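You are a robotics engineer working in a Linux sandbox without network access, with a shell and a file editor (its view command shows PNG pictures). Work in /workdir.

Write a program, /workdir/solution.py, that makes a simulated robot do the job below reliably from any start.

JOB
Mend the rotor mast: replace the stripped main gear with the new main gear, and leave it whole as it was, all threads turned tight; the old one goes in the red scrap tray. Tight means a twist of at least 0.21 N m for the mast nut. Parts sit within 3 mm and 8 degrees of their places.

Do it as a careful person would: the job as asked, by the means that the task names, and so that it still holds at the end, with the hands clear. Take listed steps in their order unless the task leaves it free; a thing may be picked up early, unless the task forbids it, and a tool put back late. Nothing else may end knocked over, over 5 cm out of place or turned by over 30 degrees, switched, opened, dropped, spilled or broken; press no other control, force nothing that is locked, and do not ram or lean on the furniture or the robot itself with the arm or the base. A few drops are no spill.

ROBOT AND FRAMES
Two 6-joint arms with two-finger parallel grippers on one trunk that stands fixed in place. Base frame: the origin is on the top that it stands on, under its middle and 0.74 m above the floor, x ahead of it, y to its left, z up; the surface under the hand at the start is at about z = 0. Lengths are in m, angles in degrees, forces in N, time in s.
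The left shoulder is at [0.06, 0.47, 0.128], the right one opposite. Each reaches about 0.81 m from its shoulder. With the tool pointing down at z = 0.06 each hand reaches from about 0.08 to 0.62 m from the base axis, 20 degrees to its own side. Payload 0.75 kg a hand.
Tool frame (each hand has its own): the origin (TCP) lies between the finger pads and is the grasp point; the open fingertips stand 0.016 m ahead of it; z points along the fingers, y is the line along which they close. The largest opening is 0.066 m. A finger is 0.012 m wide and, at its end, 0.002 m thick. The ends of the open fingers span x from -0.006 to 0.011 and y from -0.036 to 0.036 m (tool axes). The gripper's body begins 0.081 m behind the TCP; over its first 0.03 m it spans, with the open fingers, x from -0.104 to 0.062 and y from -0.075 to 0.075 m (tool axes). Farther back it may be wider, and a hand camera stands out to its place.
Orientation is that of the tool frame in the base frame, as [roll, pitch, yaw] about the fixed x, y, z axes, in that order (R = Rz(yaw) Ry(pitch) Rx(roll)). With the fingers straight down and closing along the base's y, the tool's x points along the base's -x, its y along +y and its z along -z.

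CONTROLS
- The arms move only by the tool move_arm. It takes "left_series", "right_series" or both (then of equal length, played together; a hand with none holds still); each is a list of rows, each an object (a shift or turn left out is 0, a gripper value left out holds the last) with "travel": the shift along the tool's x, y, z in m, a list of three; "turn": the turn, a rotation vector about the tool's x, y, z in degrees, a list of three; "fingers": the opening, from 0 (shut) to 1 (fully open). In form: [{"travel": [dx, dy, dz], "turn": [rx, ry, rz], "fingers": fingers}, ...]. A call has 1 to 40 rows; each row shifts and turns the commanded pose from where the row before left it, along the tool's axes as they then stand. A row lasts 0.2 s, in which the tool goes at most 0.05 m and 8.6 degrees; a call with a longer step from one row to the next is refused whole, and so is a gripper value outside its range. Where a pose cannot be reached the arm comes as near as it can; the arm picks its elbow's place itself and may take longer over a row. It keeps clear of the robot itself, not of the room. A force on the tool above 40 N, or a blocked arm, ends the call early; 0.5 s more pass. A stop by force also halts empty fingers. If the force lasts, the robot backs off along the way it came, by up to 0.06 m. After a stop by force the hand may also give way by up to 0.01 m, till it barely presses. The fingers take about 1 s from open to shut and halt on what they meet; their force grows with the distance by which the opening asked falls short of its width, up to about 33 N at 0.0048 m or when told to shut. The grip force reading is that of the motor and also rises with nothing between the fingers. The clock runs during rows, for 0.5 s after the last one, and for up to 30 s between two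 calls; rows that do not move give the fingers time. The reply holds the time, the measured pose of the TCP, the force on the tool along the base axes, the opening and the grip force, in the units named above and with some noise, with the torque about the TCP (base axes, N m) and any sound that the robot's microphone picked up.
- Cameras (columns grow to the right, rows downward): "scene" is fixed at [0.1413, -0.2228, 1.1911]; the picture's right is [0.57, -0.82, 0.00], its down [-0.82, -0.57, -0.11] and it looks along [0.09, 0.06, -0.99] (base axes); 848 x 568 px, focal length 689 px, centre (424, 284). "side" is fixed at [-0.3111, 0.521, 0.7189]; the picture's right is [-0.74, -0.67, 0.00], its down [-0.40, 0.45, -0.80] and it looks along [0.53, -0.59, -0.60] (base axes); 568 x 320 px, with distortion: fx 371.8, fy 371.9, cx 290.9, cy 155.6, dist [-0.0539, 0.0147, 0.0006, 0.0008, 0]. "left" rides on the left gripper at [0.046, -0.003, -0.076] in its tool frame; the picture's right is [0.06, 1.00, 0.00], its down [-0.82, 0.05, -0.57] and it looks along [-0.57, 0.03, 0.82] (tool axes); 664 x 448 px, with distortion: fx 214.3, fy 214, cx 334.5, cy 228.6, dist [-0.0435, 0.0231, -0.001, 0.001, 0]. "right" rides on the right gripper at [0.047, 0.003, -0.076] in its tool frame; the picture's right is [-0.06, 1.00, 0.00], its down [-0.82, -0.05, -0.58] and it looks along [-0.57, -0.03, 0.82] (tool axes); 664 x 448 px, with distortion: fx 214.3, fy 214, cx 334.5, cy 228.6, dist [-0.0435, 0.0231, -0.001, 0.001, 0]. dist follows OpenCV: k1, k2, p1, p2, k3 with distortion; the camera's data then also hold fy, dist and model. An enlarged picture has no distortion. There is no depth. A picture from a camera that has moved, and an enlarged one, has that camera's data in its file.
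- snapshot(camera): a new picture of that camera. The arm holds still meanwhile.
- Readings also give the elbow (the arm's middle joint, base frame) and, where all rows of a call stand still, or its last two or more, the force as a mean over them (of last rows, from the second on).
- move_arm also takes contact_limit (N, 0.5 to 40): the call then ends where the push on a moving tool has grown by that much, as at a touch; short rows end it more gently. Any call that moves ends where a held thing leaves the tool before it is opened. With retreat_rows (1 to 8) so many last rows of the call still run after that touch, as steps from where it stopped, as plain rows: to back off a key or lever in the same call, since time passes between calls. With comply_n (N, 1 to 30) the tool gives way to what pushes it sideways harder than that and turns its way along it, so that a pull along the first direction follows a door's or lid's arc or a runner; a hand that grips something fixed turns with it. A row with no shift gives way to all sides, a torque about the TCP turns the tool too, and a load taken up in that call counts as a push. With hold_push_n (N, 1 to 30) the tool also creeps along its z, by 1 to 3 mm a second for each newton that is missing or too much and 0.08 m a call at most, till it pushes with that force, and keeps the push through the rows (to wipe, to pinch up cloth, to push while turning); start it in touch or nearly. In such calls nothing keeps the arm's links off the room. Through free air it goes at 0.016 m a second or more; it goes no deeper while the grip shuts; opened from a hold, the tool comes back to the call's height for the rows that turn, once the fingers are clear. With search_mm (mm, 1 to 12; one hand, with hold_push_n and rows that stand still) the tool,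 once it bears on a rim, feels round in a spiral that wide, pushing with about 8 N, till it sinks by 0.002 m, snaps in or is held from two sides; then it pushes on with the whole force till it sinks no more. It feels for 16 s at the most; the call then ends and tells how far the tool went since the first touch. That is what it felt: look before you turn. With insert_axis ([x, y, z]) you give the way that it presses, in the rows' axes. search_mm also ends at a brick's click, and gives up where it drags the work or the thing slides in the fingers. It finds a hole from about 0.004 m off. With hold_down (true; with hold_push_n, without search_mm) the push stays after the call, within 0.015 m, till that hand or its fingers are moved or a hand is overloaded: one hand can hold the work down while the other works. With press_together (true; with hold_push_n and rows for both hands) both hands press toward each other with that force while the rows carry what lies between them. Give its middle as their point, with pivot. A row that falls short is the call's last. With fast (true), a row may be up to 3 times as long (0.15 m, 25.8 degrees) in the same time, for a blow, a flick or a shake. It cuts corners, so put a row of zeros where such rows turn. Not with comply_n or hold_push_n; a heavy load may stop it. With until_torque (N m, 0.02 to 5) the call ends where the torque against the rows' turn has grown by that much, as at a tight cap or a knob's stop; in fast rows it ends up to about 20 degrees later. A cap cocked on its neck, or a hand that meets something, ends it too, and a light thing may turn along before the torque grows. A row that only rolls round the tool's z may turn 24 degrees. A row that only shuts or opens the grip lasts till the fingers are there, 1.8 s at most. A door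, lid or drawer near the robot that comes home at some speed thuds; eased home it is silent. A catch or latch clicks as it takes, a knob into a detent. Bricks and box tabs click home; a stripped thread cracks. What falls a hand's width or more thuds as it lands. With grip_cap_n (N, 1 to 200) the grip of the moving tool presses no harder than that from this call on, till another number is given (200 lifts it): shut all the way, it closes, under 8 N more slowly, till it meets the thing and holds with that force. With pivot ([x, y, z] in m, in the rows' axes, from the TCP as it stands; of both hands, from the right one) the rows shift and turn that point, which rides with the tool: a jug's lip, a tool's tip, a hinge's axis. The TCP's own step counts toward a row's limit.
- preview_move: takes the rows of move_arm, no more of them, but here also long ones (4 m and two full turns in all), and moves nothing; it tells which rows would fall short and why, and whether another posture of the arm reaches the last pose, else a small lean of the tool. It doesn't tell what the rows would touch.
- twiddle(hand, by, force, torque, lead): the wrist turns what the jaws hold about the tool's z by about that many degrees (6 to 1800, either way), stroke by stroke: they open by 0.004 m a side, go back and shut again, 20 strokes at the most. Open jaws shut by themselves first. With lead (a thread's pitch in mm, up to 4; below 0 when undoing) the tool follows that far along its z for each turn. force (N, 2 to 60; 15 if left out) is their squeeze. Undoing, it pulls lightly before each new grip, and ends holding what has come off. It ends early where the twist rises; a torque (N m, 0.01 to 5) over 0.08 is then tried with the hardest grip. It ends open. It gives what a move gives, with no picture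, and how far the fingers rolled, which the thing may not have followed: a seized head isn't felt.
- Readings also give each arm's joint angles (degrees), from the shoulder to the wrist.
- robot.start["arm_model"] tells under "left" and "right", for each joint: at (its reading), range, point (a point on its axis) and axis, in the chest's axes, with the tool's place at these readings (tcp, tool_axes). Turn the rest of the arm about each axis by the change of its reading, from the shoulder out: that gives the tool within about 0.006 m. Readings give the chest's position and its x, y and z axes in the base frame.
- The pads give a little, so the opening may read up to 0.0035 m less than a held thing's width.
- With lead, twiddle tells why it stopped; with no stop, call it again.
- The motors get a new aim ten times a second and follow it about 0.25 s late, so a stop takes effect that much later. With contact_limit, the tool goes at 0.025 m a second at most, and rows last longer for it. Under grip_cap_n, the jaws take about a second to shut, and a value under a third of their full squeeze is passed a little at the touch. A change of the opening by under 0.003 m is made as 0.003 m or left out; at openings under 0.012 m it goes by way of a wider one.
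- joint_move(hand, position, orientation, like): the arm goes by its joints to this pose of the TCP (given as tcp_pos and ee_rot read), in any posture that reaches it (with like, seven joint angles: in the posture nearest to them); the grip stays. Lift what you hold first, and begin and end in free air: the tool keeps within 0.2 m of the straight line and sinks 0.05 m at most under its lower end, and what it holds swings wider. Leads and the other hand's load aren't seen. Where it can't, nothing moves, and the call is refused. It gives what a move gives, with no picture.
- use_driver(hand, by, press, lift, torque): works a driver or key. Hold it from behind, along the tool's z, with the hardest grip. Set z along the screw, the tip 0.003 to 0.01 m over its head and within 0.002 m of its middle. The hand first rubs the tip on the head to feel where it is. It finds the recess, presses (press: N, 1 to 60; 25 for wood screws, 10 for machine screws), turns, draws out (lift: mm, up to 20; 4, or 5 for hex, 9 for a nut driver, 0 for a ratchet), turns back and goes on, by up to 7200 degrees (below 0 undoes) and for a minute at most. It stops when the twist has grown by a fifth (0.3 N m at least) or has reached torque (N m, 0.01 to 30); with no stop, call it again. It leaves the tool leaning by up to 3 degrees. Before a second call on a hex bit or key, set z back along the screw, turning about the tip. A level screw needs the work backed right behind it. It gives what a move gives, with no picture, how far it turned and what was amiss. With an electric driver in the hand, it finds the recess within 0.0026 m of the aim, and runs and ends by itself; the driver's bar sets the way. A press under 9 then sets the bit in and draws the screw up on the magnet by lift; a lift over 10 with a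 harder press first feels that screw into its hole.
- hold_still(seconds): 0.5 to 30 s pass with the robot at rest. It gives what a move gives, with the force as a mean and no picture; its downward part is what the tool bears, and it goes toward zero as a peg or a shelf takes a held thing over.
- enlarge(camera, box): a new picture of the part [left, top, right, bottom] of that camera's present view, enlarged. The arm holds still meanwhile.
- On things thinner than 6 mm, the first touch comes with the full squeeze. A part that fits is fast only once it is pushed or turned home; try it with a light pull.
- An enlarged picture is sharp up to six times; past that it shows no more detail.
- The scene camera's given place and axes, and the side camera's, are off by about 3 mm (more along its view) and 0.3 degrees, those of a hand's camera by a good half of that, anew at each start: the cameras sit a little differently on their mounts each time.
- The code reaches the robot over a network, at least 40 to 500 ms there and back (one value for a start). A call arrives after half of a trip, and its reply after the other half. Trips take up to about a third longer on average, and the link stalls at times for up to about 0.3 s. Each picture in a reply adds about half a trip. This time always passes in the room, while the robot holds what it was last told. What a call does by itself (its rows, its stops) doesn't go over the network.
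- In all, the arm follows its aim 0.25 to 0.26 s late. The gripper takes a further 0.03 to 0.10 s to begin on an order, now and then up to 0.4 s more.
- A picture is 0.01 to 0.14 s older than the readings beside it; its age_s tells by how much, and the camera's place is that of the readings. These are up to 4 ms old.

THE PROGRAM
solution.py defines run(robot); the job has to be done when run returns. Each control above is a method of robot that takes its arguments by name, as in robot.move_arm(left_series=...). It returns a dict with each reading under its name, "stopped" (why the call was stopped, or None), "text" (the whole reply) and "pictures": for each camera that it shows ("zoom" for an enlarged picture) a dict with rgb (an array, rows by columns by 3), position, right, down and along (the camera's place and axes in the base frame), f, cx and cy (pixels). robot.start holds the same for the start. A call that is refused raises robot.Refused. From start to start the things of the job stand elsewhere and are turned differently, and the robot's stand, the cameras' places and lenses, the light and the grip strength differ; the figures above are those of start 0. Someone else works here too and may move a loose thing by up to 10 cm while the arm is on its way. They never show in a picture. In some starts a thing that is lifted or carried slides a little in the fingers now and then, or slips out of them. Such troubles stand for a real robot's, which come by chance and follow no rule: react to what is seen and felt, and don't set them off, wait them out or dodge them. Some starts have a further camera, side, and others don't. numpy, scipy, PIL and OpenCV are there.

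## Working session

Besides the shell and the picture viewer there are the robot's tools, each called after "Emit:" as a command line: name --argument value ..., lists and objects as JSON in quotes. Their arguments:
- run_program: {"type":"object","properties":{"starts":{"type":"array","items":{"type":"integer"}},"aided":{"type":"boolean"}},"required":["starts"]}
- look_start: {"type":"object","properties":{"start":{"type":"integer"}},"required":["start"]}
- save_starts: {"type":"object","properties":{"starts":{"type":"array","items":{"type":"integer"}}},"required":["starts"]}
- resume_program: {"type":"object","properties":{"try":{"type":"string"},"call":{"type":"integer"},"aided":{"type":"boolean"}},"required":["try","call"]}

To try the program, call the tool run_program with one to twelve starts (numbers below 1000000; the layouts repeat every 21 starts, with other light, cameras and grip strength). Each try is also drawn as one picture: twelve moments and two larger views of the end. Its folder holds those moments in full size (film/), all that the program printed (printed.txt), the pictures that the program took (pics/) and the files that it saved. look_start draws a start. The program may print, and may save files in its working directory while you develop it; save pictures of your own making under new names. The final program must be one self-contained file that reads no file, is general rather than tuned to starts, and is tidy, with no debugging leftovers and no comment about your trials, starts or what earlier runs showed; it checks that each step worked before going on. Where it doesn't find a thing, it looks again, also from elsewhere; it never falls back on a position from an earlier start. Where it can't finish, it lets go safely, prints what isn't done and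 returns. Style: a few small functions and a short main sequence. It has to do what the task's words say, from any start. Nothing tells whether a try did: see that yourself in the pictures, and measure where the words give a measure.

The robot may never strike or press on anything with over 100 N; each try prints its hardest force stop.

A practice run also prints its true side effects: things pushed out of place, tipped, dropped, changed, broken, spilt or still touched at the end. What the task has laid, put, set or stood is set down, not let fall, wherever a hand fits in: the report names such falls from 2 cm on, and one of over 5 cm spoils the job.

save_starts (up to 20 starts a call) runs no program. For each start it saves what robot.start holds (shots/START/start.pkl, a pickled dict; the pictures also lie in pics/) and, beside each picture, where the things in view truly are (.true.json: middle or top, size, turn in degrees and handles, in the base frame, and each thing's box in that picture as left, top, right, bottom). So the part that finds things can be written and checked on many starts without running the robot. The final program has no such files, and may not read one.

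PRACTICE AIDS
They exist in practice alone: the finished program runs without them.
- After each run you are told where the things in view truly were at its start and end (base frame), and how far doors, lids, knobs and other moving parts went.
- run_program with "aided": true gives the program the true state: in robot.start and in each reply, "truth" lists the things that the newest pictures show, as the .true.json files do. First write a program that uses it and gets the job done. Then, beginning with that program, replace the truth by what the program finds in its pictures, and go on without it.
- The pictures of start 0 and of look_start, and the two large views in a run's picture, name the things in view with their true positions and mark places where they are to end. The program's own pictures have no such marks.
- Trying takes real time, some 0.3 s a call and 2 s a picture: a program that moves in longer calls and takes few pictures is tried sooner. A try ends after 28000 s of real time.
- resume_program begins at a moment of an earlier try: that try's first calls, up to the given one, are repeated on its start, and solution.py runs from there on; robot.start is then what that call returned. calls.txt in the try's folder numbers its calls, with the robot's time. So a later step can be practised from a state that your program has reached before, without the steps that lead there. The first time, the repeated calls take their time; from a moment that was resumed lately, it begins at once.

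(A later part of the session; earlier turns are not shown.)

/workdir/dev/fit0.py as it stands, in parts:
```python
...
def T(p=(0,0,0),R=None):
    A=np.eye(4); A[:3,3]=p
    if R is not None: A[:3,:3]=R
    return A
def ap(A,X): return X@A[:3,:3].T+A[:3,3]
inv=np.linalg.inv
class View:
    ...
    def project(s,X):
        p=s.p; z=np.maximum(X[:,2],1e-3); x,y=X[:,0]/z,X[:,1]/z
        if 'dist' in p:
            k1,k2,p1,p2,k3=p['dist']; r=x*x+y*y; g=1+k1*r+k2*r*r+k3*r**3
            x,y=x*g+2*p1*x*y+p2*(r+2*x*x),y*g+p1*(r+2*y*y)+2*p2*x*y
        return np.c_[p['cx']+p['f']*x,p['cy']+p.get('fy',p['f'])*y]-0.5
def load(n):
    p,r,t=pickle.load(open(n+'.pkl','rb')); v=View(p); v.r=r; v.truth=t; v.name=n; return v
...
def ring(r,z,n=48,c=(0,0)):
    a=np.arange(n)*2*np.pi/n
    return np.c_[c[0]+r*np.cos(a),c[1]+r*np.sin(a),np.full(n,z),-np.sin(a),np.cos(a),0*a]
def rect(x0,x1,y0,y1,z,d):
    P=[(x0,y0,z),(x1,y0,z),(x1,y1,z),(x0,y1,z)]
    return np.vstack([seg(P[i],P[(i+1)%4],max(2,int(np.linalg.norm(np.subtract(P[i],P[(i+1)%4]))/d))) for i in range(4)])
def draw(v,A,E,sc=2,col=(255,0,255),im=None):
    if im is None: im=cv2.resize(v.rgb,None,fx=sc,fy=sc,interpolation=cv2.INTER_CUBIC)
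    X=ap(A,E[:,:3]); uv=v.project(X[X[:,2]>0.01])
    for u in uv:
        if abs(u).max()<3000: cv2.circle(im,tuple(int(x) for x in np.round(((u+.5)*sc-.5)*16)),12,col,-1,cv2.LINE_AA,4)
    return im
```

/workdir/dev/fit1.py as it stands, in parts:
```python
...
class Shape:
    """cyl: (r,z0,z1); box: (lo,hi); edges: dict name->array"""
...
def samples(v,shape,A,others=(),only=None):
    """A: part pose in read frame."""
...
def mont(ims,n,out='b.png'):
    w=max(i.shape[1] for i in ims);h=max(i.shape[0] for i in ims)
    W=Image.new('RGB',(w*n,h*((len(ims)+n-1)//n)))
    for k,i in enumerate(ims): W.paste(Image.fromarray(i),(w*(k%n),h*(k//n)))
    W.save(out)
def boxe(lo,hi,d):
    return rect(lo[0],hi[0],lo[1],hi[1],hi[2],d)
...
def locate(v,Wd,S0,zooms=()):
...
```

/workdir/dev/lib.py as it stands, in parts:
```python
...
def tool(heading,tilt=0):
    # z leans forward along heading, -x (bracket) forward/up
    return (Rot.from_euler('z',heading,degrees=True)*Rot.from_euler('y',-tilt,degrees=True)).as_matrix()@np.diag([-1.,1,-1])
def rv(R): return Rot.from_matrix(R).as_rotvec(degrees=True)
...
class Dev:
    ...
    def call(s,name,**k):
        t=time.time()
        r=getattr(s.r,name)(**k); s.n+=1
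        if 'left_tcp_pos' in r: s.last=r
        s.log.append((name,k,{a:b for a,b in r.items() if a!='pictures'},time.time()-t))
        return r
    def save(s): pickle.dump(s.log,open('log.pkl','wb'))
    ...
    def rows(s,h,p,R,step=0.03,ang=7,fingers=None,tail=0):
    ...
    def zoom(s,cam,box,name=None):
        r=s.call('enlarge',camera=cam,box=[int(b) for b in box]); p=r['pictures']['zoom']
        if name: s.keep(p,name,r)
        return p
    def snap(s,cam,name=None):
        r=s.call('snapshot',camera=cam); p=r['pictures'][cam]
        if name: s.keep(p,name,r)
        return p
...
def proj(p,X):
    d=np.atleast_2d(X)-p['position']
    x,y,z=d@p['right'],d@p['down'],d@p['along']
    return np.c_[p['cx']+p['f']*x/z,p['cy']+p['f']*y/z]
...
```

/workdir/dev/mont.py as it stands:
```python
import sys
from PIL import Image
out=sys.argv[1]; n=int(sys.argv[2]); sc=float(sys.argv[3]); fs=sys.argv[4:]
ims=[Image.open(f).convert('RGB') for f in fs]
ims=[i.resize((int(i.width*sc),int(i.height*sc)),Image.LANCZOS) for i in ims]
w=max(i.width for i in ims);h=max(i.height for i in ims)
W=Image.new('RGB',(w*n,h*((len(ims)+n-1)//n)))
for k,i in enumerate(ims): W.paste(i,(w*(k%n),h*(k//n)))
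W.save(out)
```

Emit:
run_program --starts '[1,4]' --aided true

```text
start 1: the program ran to its end; ended at 48 s after 38 calls; force stops 0; side effects: none; picture: runs/006_start1/film.png
truly, at the start (base frame, m): main gear middle [0.284, 0.22, 0.024], turned 128.0 degrees; bearing block middle [0.27, -0.08, 0.088], turned -90.0 degrees; swashplate middle [0.266, -0.08, 0.12], turned -90.0 degrees; rotor head middle [0.27, -0.08, 0.152], turned -90.0 degrees; mast nut middle [0.27, -0.08, 0.174], turned -90.0 degrees; stripped main gear middle [0.27, -0.08, 0.06], turned -90.0 degrees; red scrap tray inside top [0.285, -0.33, 0.014], turned -90.0 degrees; blue tool box lid middle [0.623, 0.355, 0.27], turned to -0.0 degrees (shut 0.0, open 100.0); scrap tray middle [0.285, -0.33, 0.023], turned -90.0 degrees; blue tool box middle [0.631, 0.352, 0.115], turned 65.0 degrees; mast stand middle [0.27, -0.08, 0.093], turned -90.0 degrees; rotor project board middle [0.325, -0.08, 0.01], turned -90.0 degrees; rotor leaflet middle [0.568, -0.426, 0.133], turned -90.0 degrees
truly, at the end (base frame, m): main gear middle [0.284, 0.22, 0.024], turned 128.0 degrees; bearing block middle [0.27, -0.08, 0.088], turned -90.0 degrees; swashplate middle [0.266, -0.08, 0.12], turned -90.0 degrees; rotor head middle [0.27, -0.08, 0.152], turned -90.0 degrees; mast nut middle [0.27, -0.08, 0.174], turned -90.0 degrees; stripped main gear middle [0.27, -0.08, 0.06], turned -90.0 degrees; red scrap tray inside top [0.285, -0.33, 0.014], turned -90.0 degrees; mast stand middle [0.27, -0.08, 0.093], turned -90.0 degrees; rotor project board middle [0.325, -0.08, 0.01], turned -90.0 degrees; scrap tray middle [0.285, -0.33, 0.023], turned -90.0 degrees; rotor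 leaflet middle [0.568, -0.426, 0.133], turned -90.0 degrees; blue tool box middle [0.631, 0.352, 0.115], turned 65.0 degrees; blue tool box lid middle [0.623, 0.355, 0.27], turned to -0.0 degrees (shut 0.0, open 100.0)
truly, parts that move: blue tool box lid turns from 0 (shut) to 100 (open) degrees: -0 at the start, -0 to -0 on the way, -0 at the end
[-0.07 -0.92 -0.45  0.62  0.42  0.01]
r 0.3 moved [ 0.24  0.01 -0.44  0.32  0.82  0.22] lag [-0.   -0.61 -0.33  0.6  -0.1   0.11]
r 0.3 moved [ 0.33  0.02 -0.38  0.22  0.25  0.38] lag [-0.03 -0.33 -0.25  0.67 -0.05  0.04]
r 0.3 moved [ 0.24  0.01 -0.19  0.42  0.15  0.34] lag [ 0.03 -0.04 -0.36  0.55  0.09  0.01]
r 0.3 moved [ 0.25 -0.   -0.19  0.53  0.27  0.38] lag [ 0.07  0.26 -0.47  0.32  0.11 -0.06]
r 0.3 moved [ 0.42  0.02 -0.08  0.02  0.25  0.23] lag [-0.05  0.54 -0.69  0.6   0.16  0.  ]
[19]  t=24.3 p=[ 0.2826 -0.2754  0.2967] err=[ 2.6  4.6 -3.3] rot=[-0.3  0.3  0.3] F=[4.3, 4.6, 3.0] M=[0.1, -0.04, 0.03] w=0.0661 g=0.0 stop=None
[20]  t=27.2 p=[0.28   0.2034 0.3012] err=[0.  3.4 1.2] rot=[ 0.7 -0.3  0.5] F=[-3.8, 4.7, -4.3] M=[-0.05, -0.13, -0.02] w=0.0661 g=0.1 stop=None
[21]  t=29.2 p=[0.2831 0.1513 0.1468] err=[ 3.1  1.3 -3.2] rot=[1.4 0.3 0.4] F=[2.5, -2.6, 2.1] M=[0.05, 0.06, -0.01] w=0.0661 g=0.2 stop=None
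l 3 moved [ 3.21  1.7  -1.29  2.21  1.46  3.16] lag [ 0.02  0.32 -0.89  1.52  0.35 -0.6 ]
l -3 moved [-2.65 -1.32  1.78 -2.11 -2.23 -3.16] lag [-0.3  -1.37  0.32  0.71 -0.33 -0.55]
l 3 moved [ 2.62  1.19 -1.73  1.95  2.32  3.06] lag [ 0.18  0.42 -0.9   1.52  0.3  -0.29]
l -0.3 moved [ 0.13  0.16 -0.15  0.17  0.17  0.11] lag [-0.25 -0.04 -0.45  1.05 -0.16 -0.7 ]
l -0.3 moved [-0.09 -0.05  0.08 -0.45 -0.29 -0.17] lag [-0.46 -0.29 -0.23  1.21 -0.17 -0.85]
l -0.3 moved [-0.51  0.07 -0.08 -0.12 -0.26 -0.5 ] lag [-0.25 -0.65  0.15  1.05 -0.21 -0.67]
l -0.3 moved [-0.14 -0.02  0.15 -0.41 -0.3  -0.22] lag [-0.42 -0.93  0.29  1.17 -0.21 -0.77]
l -0.3 moved [-0.24 -0.02  0.26 -0.09 -0.23 -0.25] lag [-0.48 -1.21  0.33  0.98 -0.27 -0.84]
l -0.3 moved [-0.27  0.01  0.37 -0.3  -0.37 -0.22] lag [-0.53 -1.53  0.26  1.01 -0.2  -0.95]
l -0.3 moved [-0.35 -0.26  0.15 -0.4   0.02 -0.24] lag [-0.49 -1.56  0.4   1.14 -0.51 -1.05]
l 0.3 moved [ 0.03 -0.05  0.09  0.01 -0.24  0.2 ] lag [-0.21 -1.22  0.02  1.42  0.03 -0.93]
l 0.3 moved [ 0.28  0.02 -0.02  0.4  -0.01 -0.02] lag [-0.18 -0.94 -0.26  1.3   0.34 -0.59]
l 0.3 moved [ 0.32 -0.   -0.05  0.22  0.54  0.25] lag [-0.2  -0.64 -0.52  1.36  0.09 -0.51]
l 0.3 moved [ 0.62 -0.04 -0.39 -0.18  0.5   1.44] lag [-0.51 -0.3  -0.42  1.8  -0.13 -1.6 ]
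l 0.3 moved [ 0.08  0.03 -0.09  0.31  0.04 -0.04] lag [-0.29 -0.03 -0.63  1.77  0.13 -1.24]
l 0.3 moved [ 0.07  0.11 -0.44  0.94  0.57 -0.09] lag [-0.06  0.17 -0.49  1.11 -0.15 -0.82]
l 0.3 moved [ 0.5   0.18 -0.02 -0.05 -0.08  0.41] lag [-0.26  0.29 -0.77  1.45  0.22 -0.92]

start 4: the program ran to its end; ended at 38 s after 38 calls; force stops 0; side effects: none; picture: runs/006_start4/film.png
truly, at the start (base frame, m): main gear middle [0.248, 0.151, 0.024], turned -162.0 degrees; swashplate middle [0.266, -0.08, 0.12], turned -90.0 degrees; rotor head middle [0.27, -0.08, 0.152], turned -90.0 degrees; mast nut middle [0.27, -0.08, 0.174], turned -90.0 degrees; stripped main gear middle [0.27, -0.08, 0.06], turned -90.0 degrees; red scrap tray inside top [0.285, -0.33, 0.014], turned -90.0 degrees; blue tool box lid middle [0.623, 0.355, 0.27], turned to -0.0 degrees (shut 0.0, open 100.0); scrap tray middle [0.285, -0.33, 0.023], turned -90.0 degrees; mast stand middle [0.27, -0.08, 0.093], turned -90.0 degrees; blue tool box middle [0.63, 0.352, 0.115], turned 65.0 degrees; rotor project board middle [0.325, -0.08, 0.01], turned -90.0 degrees; blue tool box latch middle [0.748, 0.392, 0.237], turned to -0.0 degrees (shut 0.0, open 80.0); rotor leaflet middle [0.579, -0.397, 0.133], turned -87.0 degrees
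truly, at the end (base frame, m): main gear middle [0.248, 0.151, 0.024], turned -162.0 degrees; bearing block middle [0.27, -0.08, 0.088], turned -90.0 degrees; swashplate middle [0.266, -0.08, 0.12], turned -90.0 degrees; rotor head middle [0.27, -0.08, 0.152], turned -90.0 degrees; mast nut middle [0.27, -0.08, 0.174], turned -90.0 degrees; stripped main gear middle [0.27, -0.08, 0.06], turned -90.0 degrees; red scrap tray inside top [0.285, -0.33, 0.014], turned -90.0 degrees; mast stand middle [0.27, -0.08, 0.093], turned -90.0 degrees; rotor project board middle [0.325, -0.08, 0.01], turned -90.0 degrees; scrap tray middle [0.285, -0.33, 0.023], turned -90.0 degrees; wing project board middle [0.137, -0.1, -0.116], turned -90.0 degrees; rotor leaflet middle [0.579, -0.397, 0.133], turned -87.0 degrees; blue tool box middle [0.63, 0.352, 0.115], turned 65.0 degrees; blue tool box lid middle [0.623, 0.355, 0.27], turned to -0.0 degrees (shut 0.0, open 100.0)
truly, parts that move: blue tool box lid turns from 0 (shut) to 100 (open) degrees: -0 at the start, -0 to -0 on the way, -0 at the end; blue tool box latch turns from 0 (shut) to 80 (open) degrees: -0 at the start, -0 to -0 on the way, -0 at the end
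g [-0.03 -1.25  0.44  0.47 -0.26  0.11]
r 0.3 moved [ 0.29 -0.08  0.16  0.22 -0.09  0.33] lag [-0.02 -0.88 -0.01  0.55  0.13  0.08]
r 0.3 moved [ 0.14  0.07 -0.22  0.52  0.32  0.26] lag [ 0.14 -0.65 -0.09  0.32  0.1   0.13]
r 0.3 moved [ 0.47 -0.04  0.06  0.02 -0.03  0.47] lag [-0.03 -0.31 -0.45  0.59  0.43 -0.04]
r 0.3 moved [ 0.13  0.03 -0.59  0.33  0.65  0.32] lag [ 0.14 -0.04 -0.16  0.57  0.08 -0.05]
r 0.3 moved [ 0.54  0.07 -0.24  0.31  0.15  0.12] lag [-0.1   0.19 -0.23  0.56  0.23  0.14]
[19]  t=19.2 p=[ 0.2827 -0.2778  0.2971] err=[ 2.7  2.2 -2.9] rot=[-0.2  0.3  0. ] F=[2.7, 3.3, 2.6] M=[0.09, -0.08, -0.02] w=0.066 g=0.0 stop=None
[20]  t=21.8 p=[0.2813 0.2018 0.3007] err=[1.3 1.8 0.7] rot=[ 0.4 -0.5  0.6] F=[-3.2, 3.2, -4.7] M=[-0.06, -0.11, 0.02] w=0.066 g=0.2 stop=None
[21]  t=23.6 p=[0.2826 0.1496 0.1483] err=[ 2.6 -0.4 -1.7] rot=[1.3 0.2 0.3] F=[2.0, -3.6, 0.8] M=[0.01, 0.04, -0.01] w=0.066 g=0.0 stop=None
l 3 moved [ 3.    1.61 -1.46  2.57  1.81  2.73] lag [ 0.02  0.36 -0.37  1.2  -0.18 -0.31]
l -3 moved [-2.3  -0.78  1.91 -2.64 -2.68 -2.12] lag [-0.66 -1.88  0.74  0.87 -0.46 -1.23]
l 3 moved [ 2.66  1.06 -2.16  2.06  2.66  2.85] lag [-0.19  0.03 -0.03  1.52 -0.16 -0.69]
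l -0.3 moved [-0.03  0.1  -0.26  0.1   0.25  0.01] lag [-0.46 -0.37  0.53  1.11 -0.7  -1.  ]
l -0.3 moved [-0.4  -0.08  0.36  0.18 -0.67 -0.52] lag [-0.36 -0.59  0.47  0.65 -0.33 -0.8 ]
l -0.3 moved [-0.41  0.01  0.16 -0.3  -0.02 -0.45] lag [-0.25 -0.9   0.62  0.66 -0.61 -0.66]
l -0.3 moved [-0.22  0.    0.47 -0.74 -0.42 -0.36] lag [-0.34 -1.2   0.45  1.13 -0.48 -0.63]
l -0.3 moved [-0.1   0.01  0.42 -0.31 -0.52  0.02] lag [-0.54 -1.52  0.33  1.15 -0.27 -0.97]
l -0.3 moved [-0.36 -0.13  0.1  -0.23  0.04 -0.18] lag [-0.49 -1.69  0.52  1.1  -0.6  -1.13]
l -0.3 moved [-0.32 -0.58  0.68 -0.18 -0.89 -0.37] lag [-0.49 -1.41  0.13  1.02  0.01 -1.11]
l 0.3 moved [ 0.02 -0.02  0.05  0.17  0.06  0.09] lag [-0.2  -1.09 -0.22  1.15  0.25 -0.89]
l 0.3 moved [ 0.27 -0.03  0.03  0.27  0.09  0.07] lag [-0.17 -0.76 -0.55  1.16  0.46 -0.63]
l 0.3 moved [ 0.25  0.04 -0.47  0.19  0.82  0.3 ] lag [-0.12 -0.49 -0.39  1.24 -0.07 -0.59]
l 0.3 moved [ 0.18 -0.02 -0.2   0.73  0.08  0.13] lag [ 0.   -0.17 -0.48  0.79  0.14 -0.39]
l 0.3 moved [ 0.46  0.03 -0.39  0.2   0.33  0.48] lag [-0.15  0.1  -0.39  0.88  0.1  -0.55]
l 0.3 moved [ 0.27  0.32 -0.28 -0.06  0.36  0.22] lag [-0.13  0.08 -0.4   1.23  0.04 -0.47]
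l 0.3 moved [ 0.18  0.11 -0.    0.85 -0.06 -0.12] lag [-0.01  0.27 -0.7   0.68  0.4  -0.04]
```

```bash
cd /workdir
cat > dev/core.py <<'E'
from fit1 import *
I6=[0,1,3,4,5,6]
BAND=np.array([0.15,0.8,0,0.42,0.15,0.2,0.15])
def gap(A,B):
    return np.r_[B[:3,3]-A[:3,3],Rot.from_matrix(B[:3,:3]@A[:3,:3].T).as_rotvec()]
def H(p,heading,tilt=0): return T(p,tool(heading,tilt))
class Arm:
    def __init__(s,d,side,model):
        s.d=d; s.side=side; s.m=model; s.slack=np.zeros(7); s.S=T((0.27,-0.08,0))
    def read(s,k): return s.d.last[s.side+'_'+k]
    @property
    def pose(s): return T(*s.d.pose(s.side))
    @property
    def q(s): return np.array(s.read('joint angles'))
    @property
    def true(s): return inv(s.S)@s.pose
    def fk(s,q):
        P,R,J=fk(s.m,q); return T(P,R),J
    def ik(s,A,q):
        for _ in range(8):
            B,J=s.fk(q)
            q=q+np.degrees(J.T@np.linalg.solve(J@J.T+1e-6*np.eye(6),gap(B,A)))
        return q
    def step(s,goal,step=0.03,fingers=None,tail=0,comp=1,**k):
        q=q0=s.q; A0=s.fk(q)[0]; g=gap(A0,A0@inv(s.pose)@goal)
        n=max(1,int(np.ceil(max(np.linalg.norm(g[:3])/step,np.degrees(np.linalg.norm(g[3:]))/6))))
        slack=s.slack.copy(); C=s.fk(q+slack)[0]; rows=[]
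        for i in range(1,n+1):
            q1=s.ik(T(A0[:3,3]+g[:3]*i/n,Rot.from_rotvec(g[3:]*i/n).as_matrix()@A0[:3,:3]),q)
            dq=q1-q
            if comp: slack+=(np.sign(dq)*BAND-slack)*np.clip(abs(dq)/0.12,0,1)
            q=q1; C1=s.fk(q+slack)[0]; D=inv(C)@C1; C=C1
            rows.append({'travel':D[:3,3].tolist(),'turn':rv(D[:3,:3]).tolist()})
        if fingers is not None: rows[0]['fingers']=fingers
        rows+=[{}]*tail
        for i in range(0,len(rows),40):
            r=s.d.call('move_arm',**{s.side+'_series':rows[i:i+40]},**k)
            if r['stopped']: break
        moved=s.q-q0
        s.slack=np.where((abs(moved)>0.35)&(moved*slack>0)&(abs(slack)>0.9*BAND),np.sign(slack)*BAND,np.clip(q+slack-s.q,-BAND,BAND))
        if 'out of reach' in r['text']: print('REACH',[l for l in r['text'].split('\n') if 'out of reach' in l])
        return r
    def go(s,X,tol=None,tag='',tries=6,**k):
        goal=s.S@X
        for i in range(tries if tol else 1):
            r=s.step(goal,**k); e=gap(goal,s.pose)
            if r['stopped'] or not tol or (np.linalg.norm(e[:2])<tol and abs(e[2])<1.5*tol and np.degrees(np.linalg.norm(e[3:]))<0.7): break
        s.show(f'{tag} x{i+1} err={(e[:3]*1000).round(1)} {np.degrees(e[3:]).round(1)}',r); return r
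    def show(s,tag,r=None):
        r=r or s.d.last
        print(f"[{s.d.n}] {tag} at={(s.true[:3,3]*1000).round(1)} F={s.read('wrist_force')} w={s.read('width')} g={s.read('finger_force')} q5={s.q[5]}",r['stopped'] or '',extra(r))
    def grip(s,f,**k):
        r=s.d.call('move_arm',**{s.side+'_series':[{'fingers':f}]},**k); s.show(f'grip {f}',r); return r
    def look(s,Wd,name=None,zoom=None):
        v=View(s.d.snap(s.side,name)); zs=[]
        if zoom is not None:
            X,w=zoom; u=v.project(ap(inv(v.pose)@s.S,np.array([X],float)))[0]; h=w*448/664
            u=np.clip(u,[w/2,h/2],[664-w/2,448-h/2])
            zs=[View(s.d.zoom(s.side,[u[0]-w/2,u[1]-h/2,u[0]+w/2,u[1]+h/2],name and name+'_z'))]
        A,sc,m,sd=locate(v,Wd,s.S,zs); old=s.true; s.S=A; e=gap(old,s.true)
        print(f'   look {name} score {sc:.0f}/{m} shift {(e[:3]*1000).round(1)} {np.degrees(e[3:]).round(2)} sd {(sd[:3]*1000).round(2)}')
        if name: pickle.dump(A,open(name+'.S','wb'))
        return v
def extra(r):
    keep=[l for l in r['text'].split('\n') if not l.startswith(('t:','left_','right_','chest')) and 'joints allow' not in l]
    return ' | '.join(keep)
def truth(d,names=None,name=None,cam='side'):
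    r=d.call('snapshot',camera=cam)
    if name: d.keep(r['pictures'][cam],name,r)
    tr=r['truth']; tr=tr['things'] if isinstance(tr,dict) else tr
    print('   TRUE',' '.join(f"{t['name']}={(np.array(t['centre'])*1000).round().astype(int).tolist()},y{t['yaw']:.0f},t{t['tilt']}" for t in tr if t['name'] in (names or PARTS)))
PARTS=['mast nut','rotor head','swashplate','bearing block','stripped main gear','main gear','mast stand']
def world(top=0.181):
    ci,co,cz,lx,ly=.0012,.0105,.019,.040,.048
    cl=[((-.05-co,-ly,.01),(-.05-ci,ly,cz)),((.05+ci,-ly,.01),(.05+co,ly,cz)),((-lx,-.06-co,.01),(lx,-.06-ci,cz)),((-lx,.06+ci,.01),(lx,.06+co,cz))]
    E={'mat':rect(-.069,.179,-.354,.354,.0102,0.0061)}
    for i,c in enumerate(cl): E[f'cleat{i}']=boxe(*c,0.0031)
    cy=[c for c in [(0.056,.046,.056),(.016,.056,.074),(.0148,.074,.102),(.0257,.102,.114),(.018,.114,.122),(.0092,.122,.138),(.016,.138,.167),(.016,.167,.181)] if c[2]<top+1e-4]
    if cy: E['top']=ring(cy[-1][0],cy[-1][2]+(0.0006 if top>0.18 else 0))
    if len(cy)>5: E['sw']=ring(.0257,.114)
    return Shape(E,cy,cl+[((-.05,-.06,.01),(.05,.06,.022))]+([((-.011,-.077,.142),(.011,.077,.162))] if top>0.16 else []),sides=cy[1:])
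E
sed -i 's/s.img=gaussian_filter(np.sqrt(p\[.rgb.\].astype(np.float32)\/255)\*255/s.img=gaussian_filter(p["rgb"].astype(np.float32)/' dev/fit0.py; grep -n "s.img" dev/fit0.py
cat > solution.py <<'E'
import sys; sys.path.insert(0,'/workdir/dev')
from core import *
def run(robot):
    d=Dev(robot); R=Arm(d,'right',robot.start['arm_model']['right']); L=Arm(d,'left',robot.start['arm_model']['left'])
    try:
        L.go(H((0.03,0.38,0.30),-40)); L.go(H((0.10,0.22,0.25),-90,30))
        W=world()
        R.go(H((0,0,0.26),90)); R.look(W,'a',((0,0,.1),200))
        R.go(H((0,0,0.215),90),0.001); R.look(W,'b',((0,0,.15),200))
        R.go(H((0,0,0.186),90),0.0007); R.look(W,'c',((0,0,.17),200))
        R.go(H((0,0,0.186),90),0.0007)
        p=d.snap('left','obs'); u=proj(p,[0.27,-0.08,0.18])[0]
        bx=[u[0]-56,u[1]-38,u[0]+56,u[1]+38]
        d.zoom('left',bx,'o0')
        R.grip(0,grip_cap_n=15); R.look(W,'d',((0,0,.17),200)); d.zoom('left',bx,'o1')
        for i in range(5):
            r=d.call('twiddle',hand='right',by=-360,force=25,torque=0.6,lead=-1.25); R.show('twiddle',r)
            truth(d,['mast nut','rotor head','mast stand']); d.zoom('left',bx,f'o{i+2}')
    finally: d.save()
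E
```

```text
16:        s.img=gaussian_filter(p["rgb"].astype(np.float32),(0.8,0.8,0))
```

Emit:
run_program --starts '[1]' --aided true

```text
start 1: the program ran to its end; ended at 235 s after 42 calls; force stops 0; side effects: none; picture: runs/007_start1/film.png
truly, at the start (base frame, m): main gear middle [0.284, 0.22, 0.024], turned 128.0 degrees; bearing block middle [0.27, -0.08, 0.088], turned -90.0 degrees; swashplate middle [0.266, -0.08, 0.12], turned -90.0 degrees; rotor head middle [0.27, -0.08, 0.152], turned -90.0 degrees; mast nut middle [0.27, -0.08, 0.174], turned -90.0 degrees; stripped main gear middle [0.27, -0.08, 0.06], turned -90.0 degrees; red scrap tray inside top [0.285, -0.33, 0.014], turned -90.0 degrees; blue tool box lid middle [0.623, 0.355, 0.27], turned to -0.0 degrees (shut 0.0, open 100.0); scrap tray middle [0.285, -0.33, 0.023], turned -90.0 degrees; blue tool box middle [0.631, 0.352, 0.115], turned 65.0 degrees; mast stand middle [0.27, -0.08, 0.093], turned -90.0 degrees; rotor project board middle [0.325, -0.08, 0.01], turned -90.0 degrees; rotor leaflet middle [0.568, -0.426, 0.133], turned -90.0 degrees
truly, at the end (base frame, m): main gear middle [0.284, 0.22, 0.024], turned 128.0 degrees; bearing block middle [0.27, -0.08, 0.088], turned -90.0 degrees; swashplate middle [0.266, -0.08, 0.12], turned -90.0 degrees; rotor head middle [0.271, -0.08, 0.153], turned -171.0 degrees; mast nut middle [0.27, -0.08, 0.18], turned -111.0 degrees; stripped main gear middle [0.27, -0.08, 0.06], turned -90.0 degrees; red scrap tray inside top [0.285, -0.33, 0.014], turned -90.0 degrees; mast stand middle [0.27, -0.08, 0.093], turned -90.0 degrees; rotor project board middle [0.325, -0.08, 0.01], turned -90.0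 degrees; scrap tray middle [0.285, -0.33, 0.023], turned -90.0 degrees; blue tool box lid middle [0.623, 0.355, 0.27], turned to -0.0 degrees (shut 0.0, open 100.0); blue tool box middle [0.631, 0.352, 0.115], turned 65.0 degrees; quad project board middle [0.137, -0.1, -0.232], turned -90.0 degrees
truly, parts that move: blue tool box lid turns from 0 (shut) to 100 (open) degrees: -0 at the start, -0 to -0 on the way, -0 at the end
[1]  x1 err=[-0.  -0.4 -1.9] [ 0.6 -0.   0.4] at=[ 30.  379.6 298.1] F=[1.2, -0.6, 3.2] w=0.0661 g=0.0 q5=102.8  
[2]  x1 err=[ 0.4  1.6 -3.5] [ 0.7  0.2 -0.4] at=[100.4 221.6 246.5] F=[-3.8, 4.7, -2.9] w=0.0661 g=0.1 q5=73.3  
[3]  x1 err=[ 0.  -0.4 -3.6] [-0.7  0.1 -0.4] at=[  0.   -0.4 256.4] F=[-3.1, -8.0, -4.7] w=0.0661 g=0.0 q5=102.6  
   look a score 571/713 shift [-0.7  2.3  2.6] [-1.46 -1.86  2.8 ] sd [0.11 0.14 0.17]
[8]  x3 err=[-0.4 -0.6  1.4] [-0.  -0.1  0. ] at=[ -0.4  -0.6 216.4] F=[3.7, 7.3, 1.7] w=0.0661 g=0.0 q5=92.1  
   look b score 486/607 shift [-1.5  0.6  0. ] [ 0.09 -0.17  0.31] sd [0.07 0.11 0.14]
[13]  x3 err=[0.5 0.1 0.1] [ 0.   0.2 -0.2] at=[  0.5   0.1 186.1] F=[-4.1, -6.7, -2.9] w=0.0661 g=0.1 q5=86.8  
   look c score 440/563 shift [-0.6  0.5 -0.1] [0.02 0.02 0.22] sd [0.05 0.09 0.09]
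[21]  x6 err=[ 0.1 -1.5  0.8] [ 0.1  0.  -0.1] at=[  0.2  -1.5 186.8] F=[-0.2, -0.4, -0.4] w=0.0661 g=0.1 q5=86.6  
[24] grip 0 at=[ -0.2  -1.5 186.6] F=[-1.2, -2.6, 0.3] w=0.0313 g=14.0 q5=86.7  
   look d score 346/569 shift [-0.   0.3  0.3] [-0.02  0.07  0.03] sd [0.09 0.1  0.1 ]
[28] twiddle at=[ -0.2  -0.8 188.9] F=[-2.1, -2.7, -2.6] w=0.0482 g=0.0 q5=87.3  fingers rolled: -360.0 | strokes: 5
   TRUE rotor head=[271, -80, 153],y-171,t0 mast nut=[270, -80, 175],y-111,t0 mast stand=[270, -80, 93],y-90,t0
[31] twiddle at=[ -0.   -0.9 190. ] F=[-0.2, -0.2, -0.2] w=0.0472 g=0.1 q5=87.6  fingers rolled: -360.0 | strokes: 3
   TRUE rotor head=[271, -80, 153],y-171,t0 mast nut=[270, -80, 176],y-111,t0 mast stand=[270, -80, 93],y-90,t0
[34] twiddle at=[ -1.1  -1.  191.2] F=[0.0, -1.4, -1.8] w=0.047 g=0.1 q5=87.8  fingers rolled: -360.0 | strokes: 3
   TRUE rotor head=[271, -80, 153],y-171,t0 mast nut=[270, -80, 178],y-111,t0 mast stand=[270, -80, 93],y-90,t0
[37] twiddle at=[  0.   -0.7 193.4] F=[-0.9, -0.9, 0.3] w=0.047 g=0.1 q5=88.2  fingers rolled: -360.0 | strokes: 3
   TRUE rotor head=[271, -80, 153],y-171,t0 mast nut=[270, -80, 179],y-111,t0 mast stand=[270, -80, 93],y-90,t0
[40] twiddle at=[ -1.4  -1.2 194.2] F=[0.0, -0.5, -0.5] w=0.0461 g=0.0 q5=88.6  fingers rolled: -360.0 | strokes: 3
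   TRUE rotor head=[271, -80, 153],y-171,t0 mast nut=[270, -80, 180],y-111,t0 mast stand=[270, -80, 93],y-90,t0
```

```bash
cd /workdir/runs/007_start1;  python3 ../../dev/mont.py ../../dev/b.png 3 1 o0.png o1.png o2.png o6.png c_z.png d_z.png; cat calls.txt | tail -18
```

```text
25 37.1 s snapshot
26 38.0 s enlarge
27 40.3 s enlarge
28 89.0 s twiddle
29 89.3 s snapshot
30 89.8 s enlarge
31 125.0 s twiddle
32 125.4 s snapshot
33 125.9 s enlarge
34 160.8 s twiddle
35 161.2 s snapshot
36 161.7 s enlarge
37 197.1 s twiddle
38 197.5 s snapshot
39 198.0 s enlarge
40 233.3 s twiddle
41 233.6 s snapshot
42 234.1 s enlarge
```

View /workdir/dev/b.png

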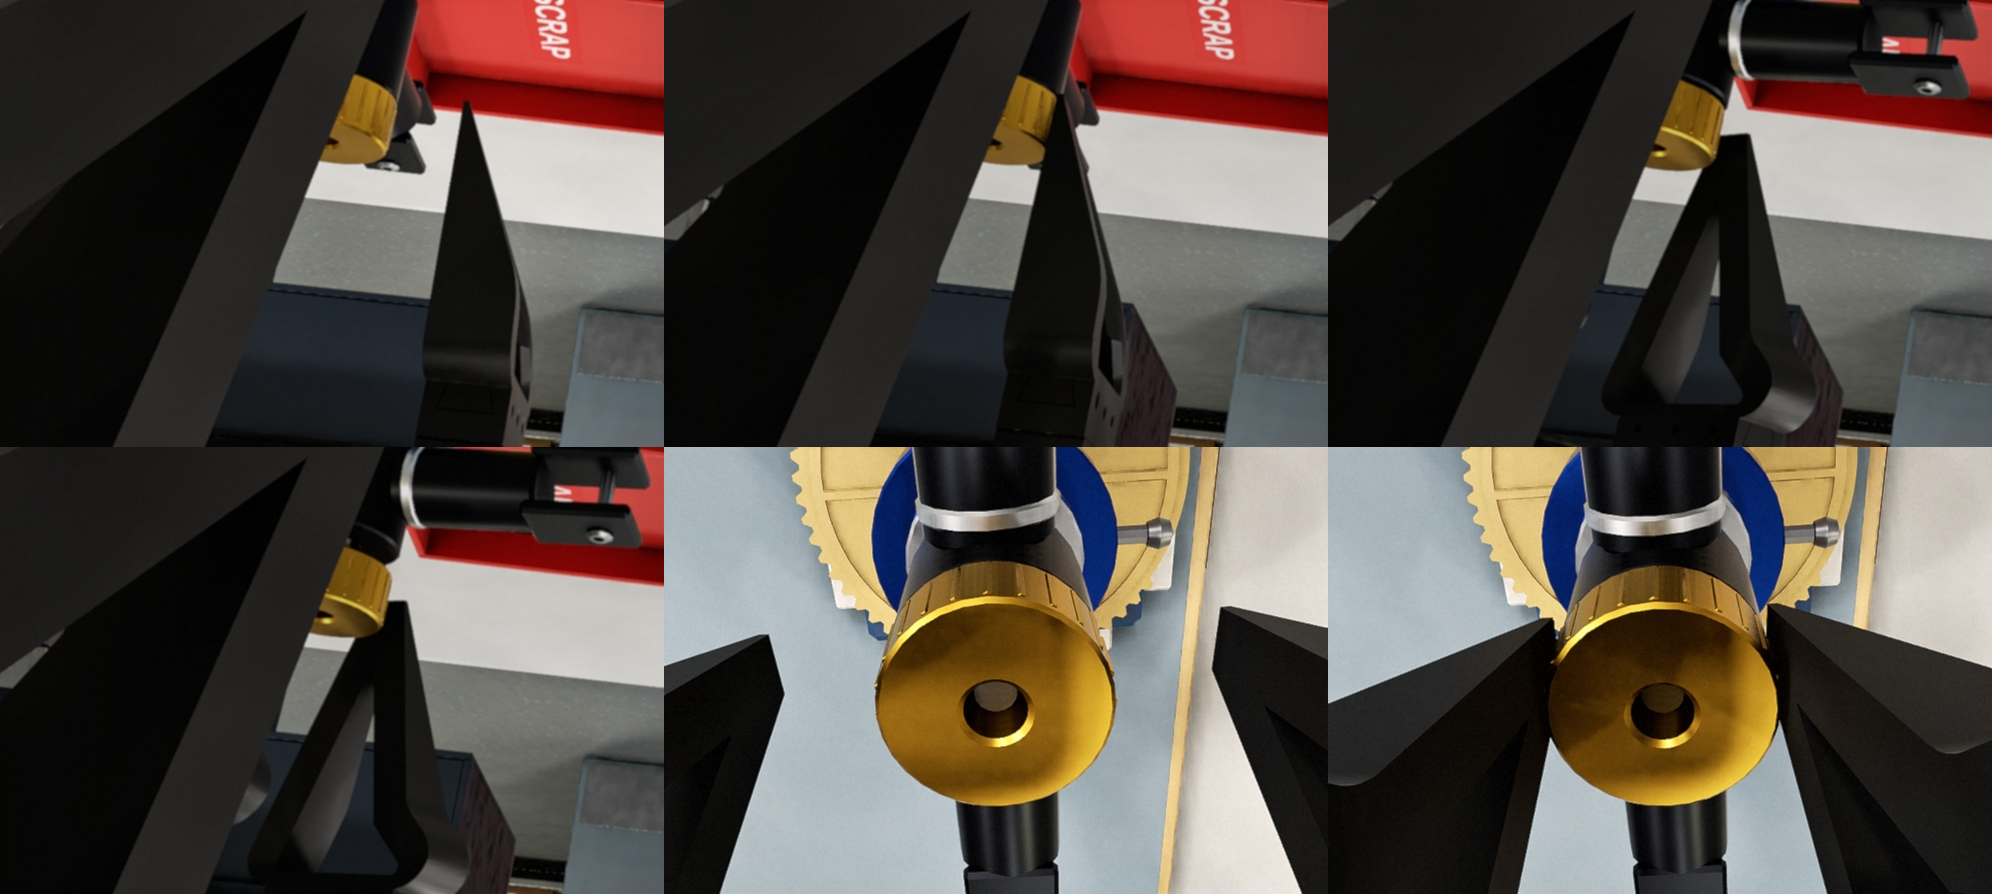

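```bash
cd /workdir; cat >> dev/core.py <<'E'
def resume(robot,S=None,start=1):
    d=Dev(robot); am=pickle.load(open(f'/workdir/shots/{start}/start.pkl','rb'))['arm_model']
    if 'left_tcp_pos' not in d.last: d.call('hold_still',seconds=0.5)
    R=Arm(d,'right',am['right']); L=Arm(d,'left',am['left'])
    if S: R.S=pickle.load(open('/workdir/runs/'+S+'.S','rb'))
    return d,R,L
E
cat > solution.py <<'E'
import sys; sys.path.insert(0,'/workdir/dev')
from core import *
def run(robot):
    d,R,L=resume(robot,'007_start1/d')
    try:
        R.grip(0,grip_cap_n=200)
        for a in [3,3,3,3,8,20,40,50]:
            r=d.call('move_arm',right_series=[{'turn':[0,0,-a/4]}]*4); R.show(f'turn {a} M={R.read("moment")} q6={R.q[6]}',r)
            truth(d,['mast nut','rotor head','swashplate','mast stand'])
        for a in [-50,-40,-20,-10,-10,-10,-10]:
            r=d.call('move_arm',right_series=[{'turn':[0,0,-a/4]}]*4); R.show(f'turn {a} M={R.read("moment")} q6={R.q[6]}',r)
            truth(d,['mast nut','rotor head','swashplate','mast stand'])
    finally: d.save()
E
```

```text
(no output)
```

Emit:
resume_program --try "runs/007_start1" --call 27 --aided true

```text
start 1: the program ran to its end; ended at 75 s after 31 calls; force stops 0; side effects: rotor head is still touched; rotor nut is still touched; picture: runs/008_start1/film.png
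truly, at the start (base frame, m): main gear middle [0.284, 0.22, 0.024], turned 128.0 degrees; bearing block middle [0.27, -0.08, 0.088], turned -90.0 degrees; swashplate middle [0.266, -0.08, 0.12], turned -90.0 degrees; rotor head middle [0.27, -0.08, 0.152], turned -90.0 degrees; mast nut middle [0.27, -0.08, 0.174], turned -90.0 degrees; stripped main gear middle [0.27, -0.08, 0.06], turned -90.0 degrees; red scrap tray inside top [0.285, -0.33, 0.014], turned -90.0 degrees; blue tool box lid middle [0.623, 0.355, 0.27], turned to -0.0 degrees (shut 0.0, open 100.0); scrap tray middle [0.285, -0.33, 0.023], turned -90.0 degrees; blue tool box middle [0.631, 0.352, 0.115], turned 65.0 degrees; mast stand middle [0.27, -0.08, 0.093], turned -90.0 degrees; rotor project board middle [0.325, -0.08, 0.01], turned -90.0 degrees; rotor leaflet middle [0.568, -0.426, 0.133], turned -90.0 degrees
truly, at the end (base frame, m): main gear middle [0.284, 0.22, 0.024], turned 128.0 degrees; bearing block middle [0.27, -0.08, 0.088], turned -90.0 degrees; swashplate middle [0.266, -0.08, 0.12], turned -90.0 degrees; rotor head middle [0.27, -0.08, 0.152], turned -122.0 degrees; mast nut middle [0.27, -0.08, 0.174], turned -122.0 degrees; stripped main gear middle [0.27, -0.08, 0.06], turned -90.0 degrees; red scrap tray inside top [0.285, -0.33, 0.014], turned -90.0 degrees; mast stand middle [0.27, -0.08, 0.093], turned -90.0 degrees; rotor project board middle [0.325, -0.08, 0.01], turned -90.0 degrees; scrap tray middle [0.285, -0.33, 0.023], turned -90.0 degrees; blue tool box lid middle [0.623, 0.355, 0.27], turned to -0.0 degrees (shut 0.0, open 100.0); blue tool box middle [0.631, 0.352, 0.115], turned 65.0 degrees; quad project board middle [0.137, -0.1, -0.232], turned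 -90.0 degrees
truly, parts that move: blue tool box lid turns from 0 (shut) to 100 (open) degrees: -0 at the start, -0 to -0 on the way, -0 at the end
4 g=28.2 q5=86.9  
   TRUE swashplate=[266, -80, 120],y-90,t0 rotor head=[270, -80, 152],y-67,t0 mast nut=[270, -80, 174],y-67,t0 mast stand=[270, -80, 93],y-90,t0
[14] turn 40 M=[0.13, -0.05, -0.04] q6=-105.2 at=[ -0.5  -0.6 187.4] F=[-1.4, -2.6, 1.0] w=0.0304 g=28.0 q5=86.9  
   TRUE swashplate=[266, -80, 120],y-90,t0 rotor head=[270, -80, 153],y-27,t0 mast nut=[270, -80, 174],y-27,t0 mast stand=[270, -80, 93],y-90,t0
[16] turn 50 M=[0.16, -0.08, -0.04] q6=-155.4 at=[ -0.4  -0.8 187.5] F=[-2.3, -3.1, -0.6] w=0.0304 g=28.3 q5=87.0  
   TRUE swashplate=[266, -80, 120],y-90,t0 rotor head=[270, -80, 153],y23,t0 mast nut=[270, -80, 174],y23,t0 mast stand=[270, -80, 93],y-90,t0
[18] turn -50 M=[0.09, -0.04, 0.06] q6=-106.7 at=[ -0.5  -0.6 187.4] F=[-1.9, -2.6, 0.0] w=0.0304 g=28.7 q5=87.0  
   TRUE swashplate=[266, -80, 120],y-90,t0 rotor head=[270, -80, 153],y-26,t0 mast nut=[270, -80, 174],y-26,t0 mast stand=[270, -80, 93],y-90,t0
[20] turn -40 M=[0.05, -0.04, 0.12] q6=-66.7 at=[ -0.4  -0.4 187.3] F=[-1.9, -2.9, 0.0] w=0.0304 g=28.1 q5=87.0  
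   TRUE swashplate=[266, -80, 120],y-90,t0 rotor head=[270, -80, 152],y-66,t0 mast nut=[270, -80, 174],y-65,t0 mast stand=[270, -80, 93],y-90,t0
[22] turn -20 M=[-0.08, 0.14, 0.23] q6=-47.2 at=[ -0.3  -0.2 186.9] F=[0.2, -1.0, -0.4] w=0.0304 g=28.6 q5=87.0  
   TRUE swashplate=[266, -80, 120],y-90,t0 rotor head=[270, -80, 152],y-85,t0 mast nut=[270, -80, 174],y-84,t0 mast stand=[270, -80, 93],y-90,t0
[24] turn -10 M=[-0.11, 0.11, 0.31] q6=-37.2 at=[ -0.3  -0.1 186.8] F=[2.9, 2.5, 6.7] w=0.0304 g=28.2 q5=86.9  
   TRUE swashplate=[266, -80, 120],y-90,t0 rotor head=[270, -80, 152],y-95,t0 mast nut=[270, -80, 174],y-94,t0 mast stand=[270, -80, 93],y-90,t0
[26] turn -10 M=[-0.11, 0.16, 0.34] q6=-27.5 at=[ -0.3   0.  186.8] F=[2.3, 1.5, 2.6] w=0.0304 g=28.5 q5=86.8  
   TRUE swashplate=[266, -80, 120],y-90,t0 rotor head=[270, -80, 152],y-104,t0 mast nut=[270, -80, 174],y-103,t0 mast stand=[270, -80, 93],y-90,t0
[28] turn -10 M=[0.12, -0.08, 0.39] q6=-17.6 at=[ -0.2  -0.1 186.8] F=[-1.1, -1.2, -0.1] w=0.0304 g=28.1 q5=86.8  
   TRUE swashplate=[266, -80, 120],y-90,t0 rotor head=[270, -80, 152],y-113,t0 mast nut=[270, -80, 174],y-113,t0 mast stand=[270, -80, 93],y-90,t0
[30] turn -10 M=[0.11, -0.05, 0.46] q6=-8.0 at=[ -0.2  -0.2 186.7] F=[-1.1, -3.7, -0.3] w=0.0304 g=28.3 q5=86.9  
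   TRUE swashplate=[266, -80, 120],y-90,t0 rotor head=[270, -80, 152],y-122,t0 mast nut=[270, -80, 174],y-122,t0 mast stand=[270, -80, 93],y-90,t0
```

```bash
cd /workdir/runs/008_start1; head -12 printed.txt | cut -c1-170
```

```text
[1] grip 0 at=[ -0.2  -0.9 187.3] F=[-1.1, -0.8, 0.2] w=0.0311 g=30.1 q5=86.8  
[2] turn 3 M=[0.01, -0.06, -0.35] q6=-27.6 at=[ -0.2  -0.9 187.3] F=[-1.0, -2.4, 0.3] w=0.0311 g=30.0 q5=86.8  
   TRUE swashplate=[266, -80, 120],y-90,t0 rotor head=[270, -80, 152],y-90,t0 mast nut=[270, -80, 174],y-90,t0 mast stand=[270, -80, 93],y-90,t0
[4] turn 3 M=[0.06, -0.05, -0.28] q6=-30.6 at=[ -0.2  -0.8 187.3] F=[-2.0, -2.5, 0.3] w=0.031 g=29.2 q5=86.8  
   TRUE swashplate=[266, -80, 120],y-90,t0 rotor head=[270, -80, 152],y-90,t0 mast nut=[270, -80, 174],y-90,t0 mast stand=[270, -80, 93],y-90,t0
[6] turn 3 M=[0.02, -0.06, -0.25] q6=-33.9 at=[ -0.2  -0.7 187.3] F=[-2.6, -1.2, 0.6] w=0.0308 g=29.2 q5=86.9  
   TRUE swashplate=[266, -80, 120],y-90,t0 rotor head=[270, -80, 152],y-90,t0 mast nut=[270, -80, 174],y-90,t0 mast stand=[270, -80, 93],y-90,t0
[8] turn 3 M=[0.04, -0.04, -0.1] q6=-37.4 at=[ -0.3  -0.7 187.4] F=[-1.3, -2.3, 0.1] w=0.0308 g=29.2 q5=86.9  
   TRUE swashplate=[266, -80, 120],y-90,t0 rotor head=[270, -80, 152],y-90,t0 mast nut=[270, -80, 174],y-89,t0 mast stand=[270, -80, 93],y-90,t0
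[10] turn 8 M=[0.16, -0.19, -0.31] q6=-44.6 at=[ -0.4  -0.4 187.4] F=[-1.8, -1.8, -0.3] w=0.0304 g=28.1 q5=86.9  
   TRUE swashplate=[266, -80, 120],y-90,t0 rotor head=[270, -80, 152],y-87,t0 mast nut=[270, -80, 174],y-87,t0 mast stand=[270, -80, 93],y-90,t0
[12] turn 20 M=[0.06, -0.02, -0.12] q6=-65.3 at=[ -0.4  -0.4 187.4] F=[-0.8, -1.8, 2.4] w=0.0304 g=28.2 q5=86.9  
```

```bash
cd /workdir/dev; cat > an5.py <<'E'
from core import *
par=dict(x0=-.006,x1=.006,zt=.016,a=.010,b=.010,c=.009,th=.002)
def build(p,w=0.0661):
    E={}
    for s in(-1,1):
        y=s*w/2
        E[f'tip{s}']=seg((p['x0'],y,p['zt']),(p['x1'],y,p['zt']),8)
        E[f'far{s}']=seg((p['x0'],y,p['zt']-0.001),(p['x0']-p['a'],y,p['zt']-.035),16)
        E[f'out{s}']=seg((p['x1'],y+s*p['th'],p['zt']-0.001),(p['x1']+p['b'],y+s*(p['th']+p['c']),p['zt']-.030),16)
    return Shape(E)
groups=[]
for s in range(20):
    d=pickle.load(open(f'../shots/{s}/start.pkl','rb'))
    for h in('right','left'):
        v=View(d['pictures'][h]); A=T(d[h+'_tcp_pos'],Rot.from_euler('xyz',d[h+'_ee_rot'],degrees=True).as_matrix())
        v.A0=A; groups.append([[v],A,{}])
v=groups[0][0][0]
print([ (np.round((inv(g[1])@g[0][0].pose)[:3,3]*1000,1).tolist(),g[0][0].f) for g in groups[:8]])
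ims=[draw(g[0][0],inv(g[0][0].pose)@g[1],samples(g[0][0],build(par),g[1])[0],3)[450:950,500:1500] for g in groups[2:6]]
mont(ims,2)
E
python3 an5.py
```

```text
[([48.3, 3.2, -75.8], 214.3), ([46.1, -3.1, -75.3], 214.3), ([46.8, 1.3, -75.8], 214.3), ([46.6, -2.2, -74.7], 214.3), ([45.2, 2.1, -75.9], 214.3), ([47.3, -2.9, -74.8], 214.3), ([46.7, 1.2, -75.9], 214.3), ([46.1, -2.4, -75.1], 214.3)]
```

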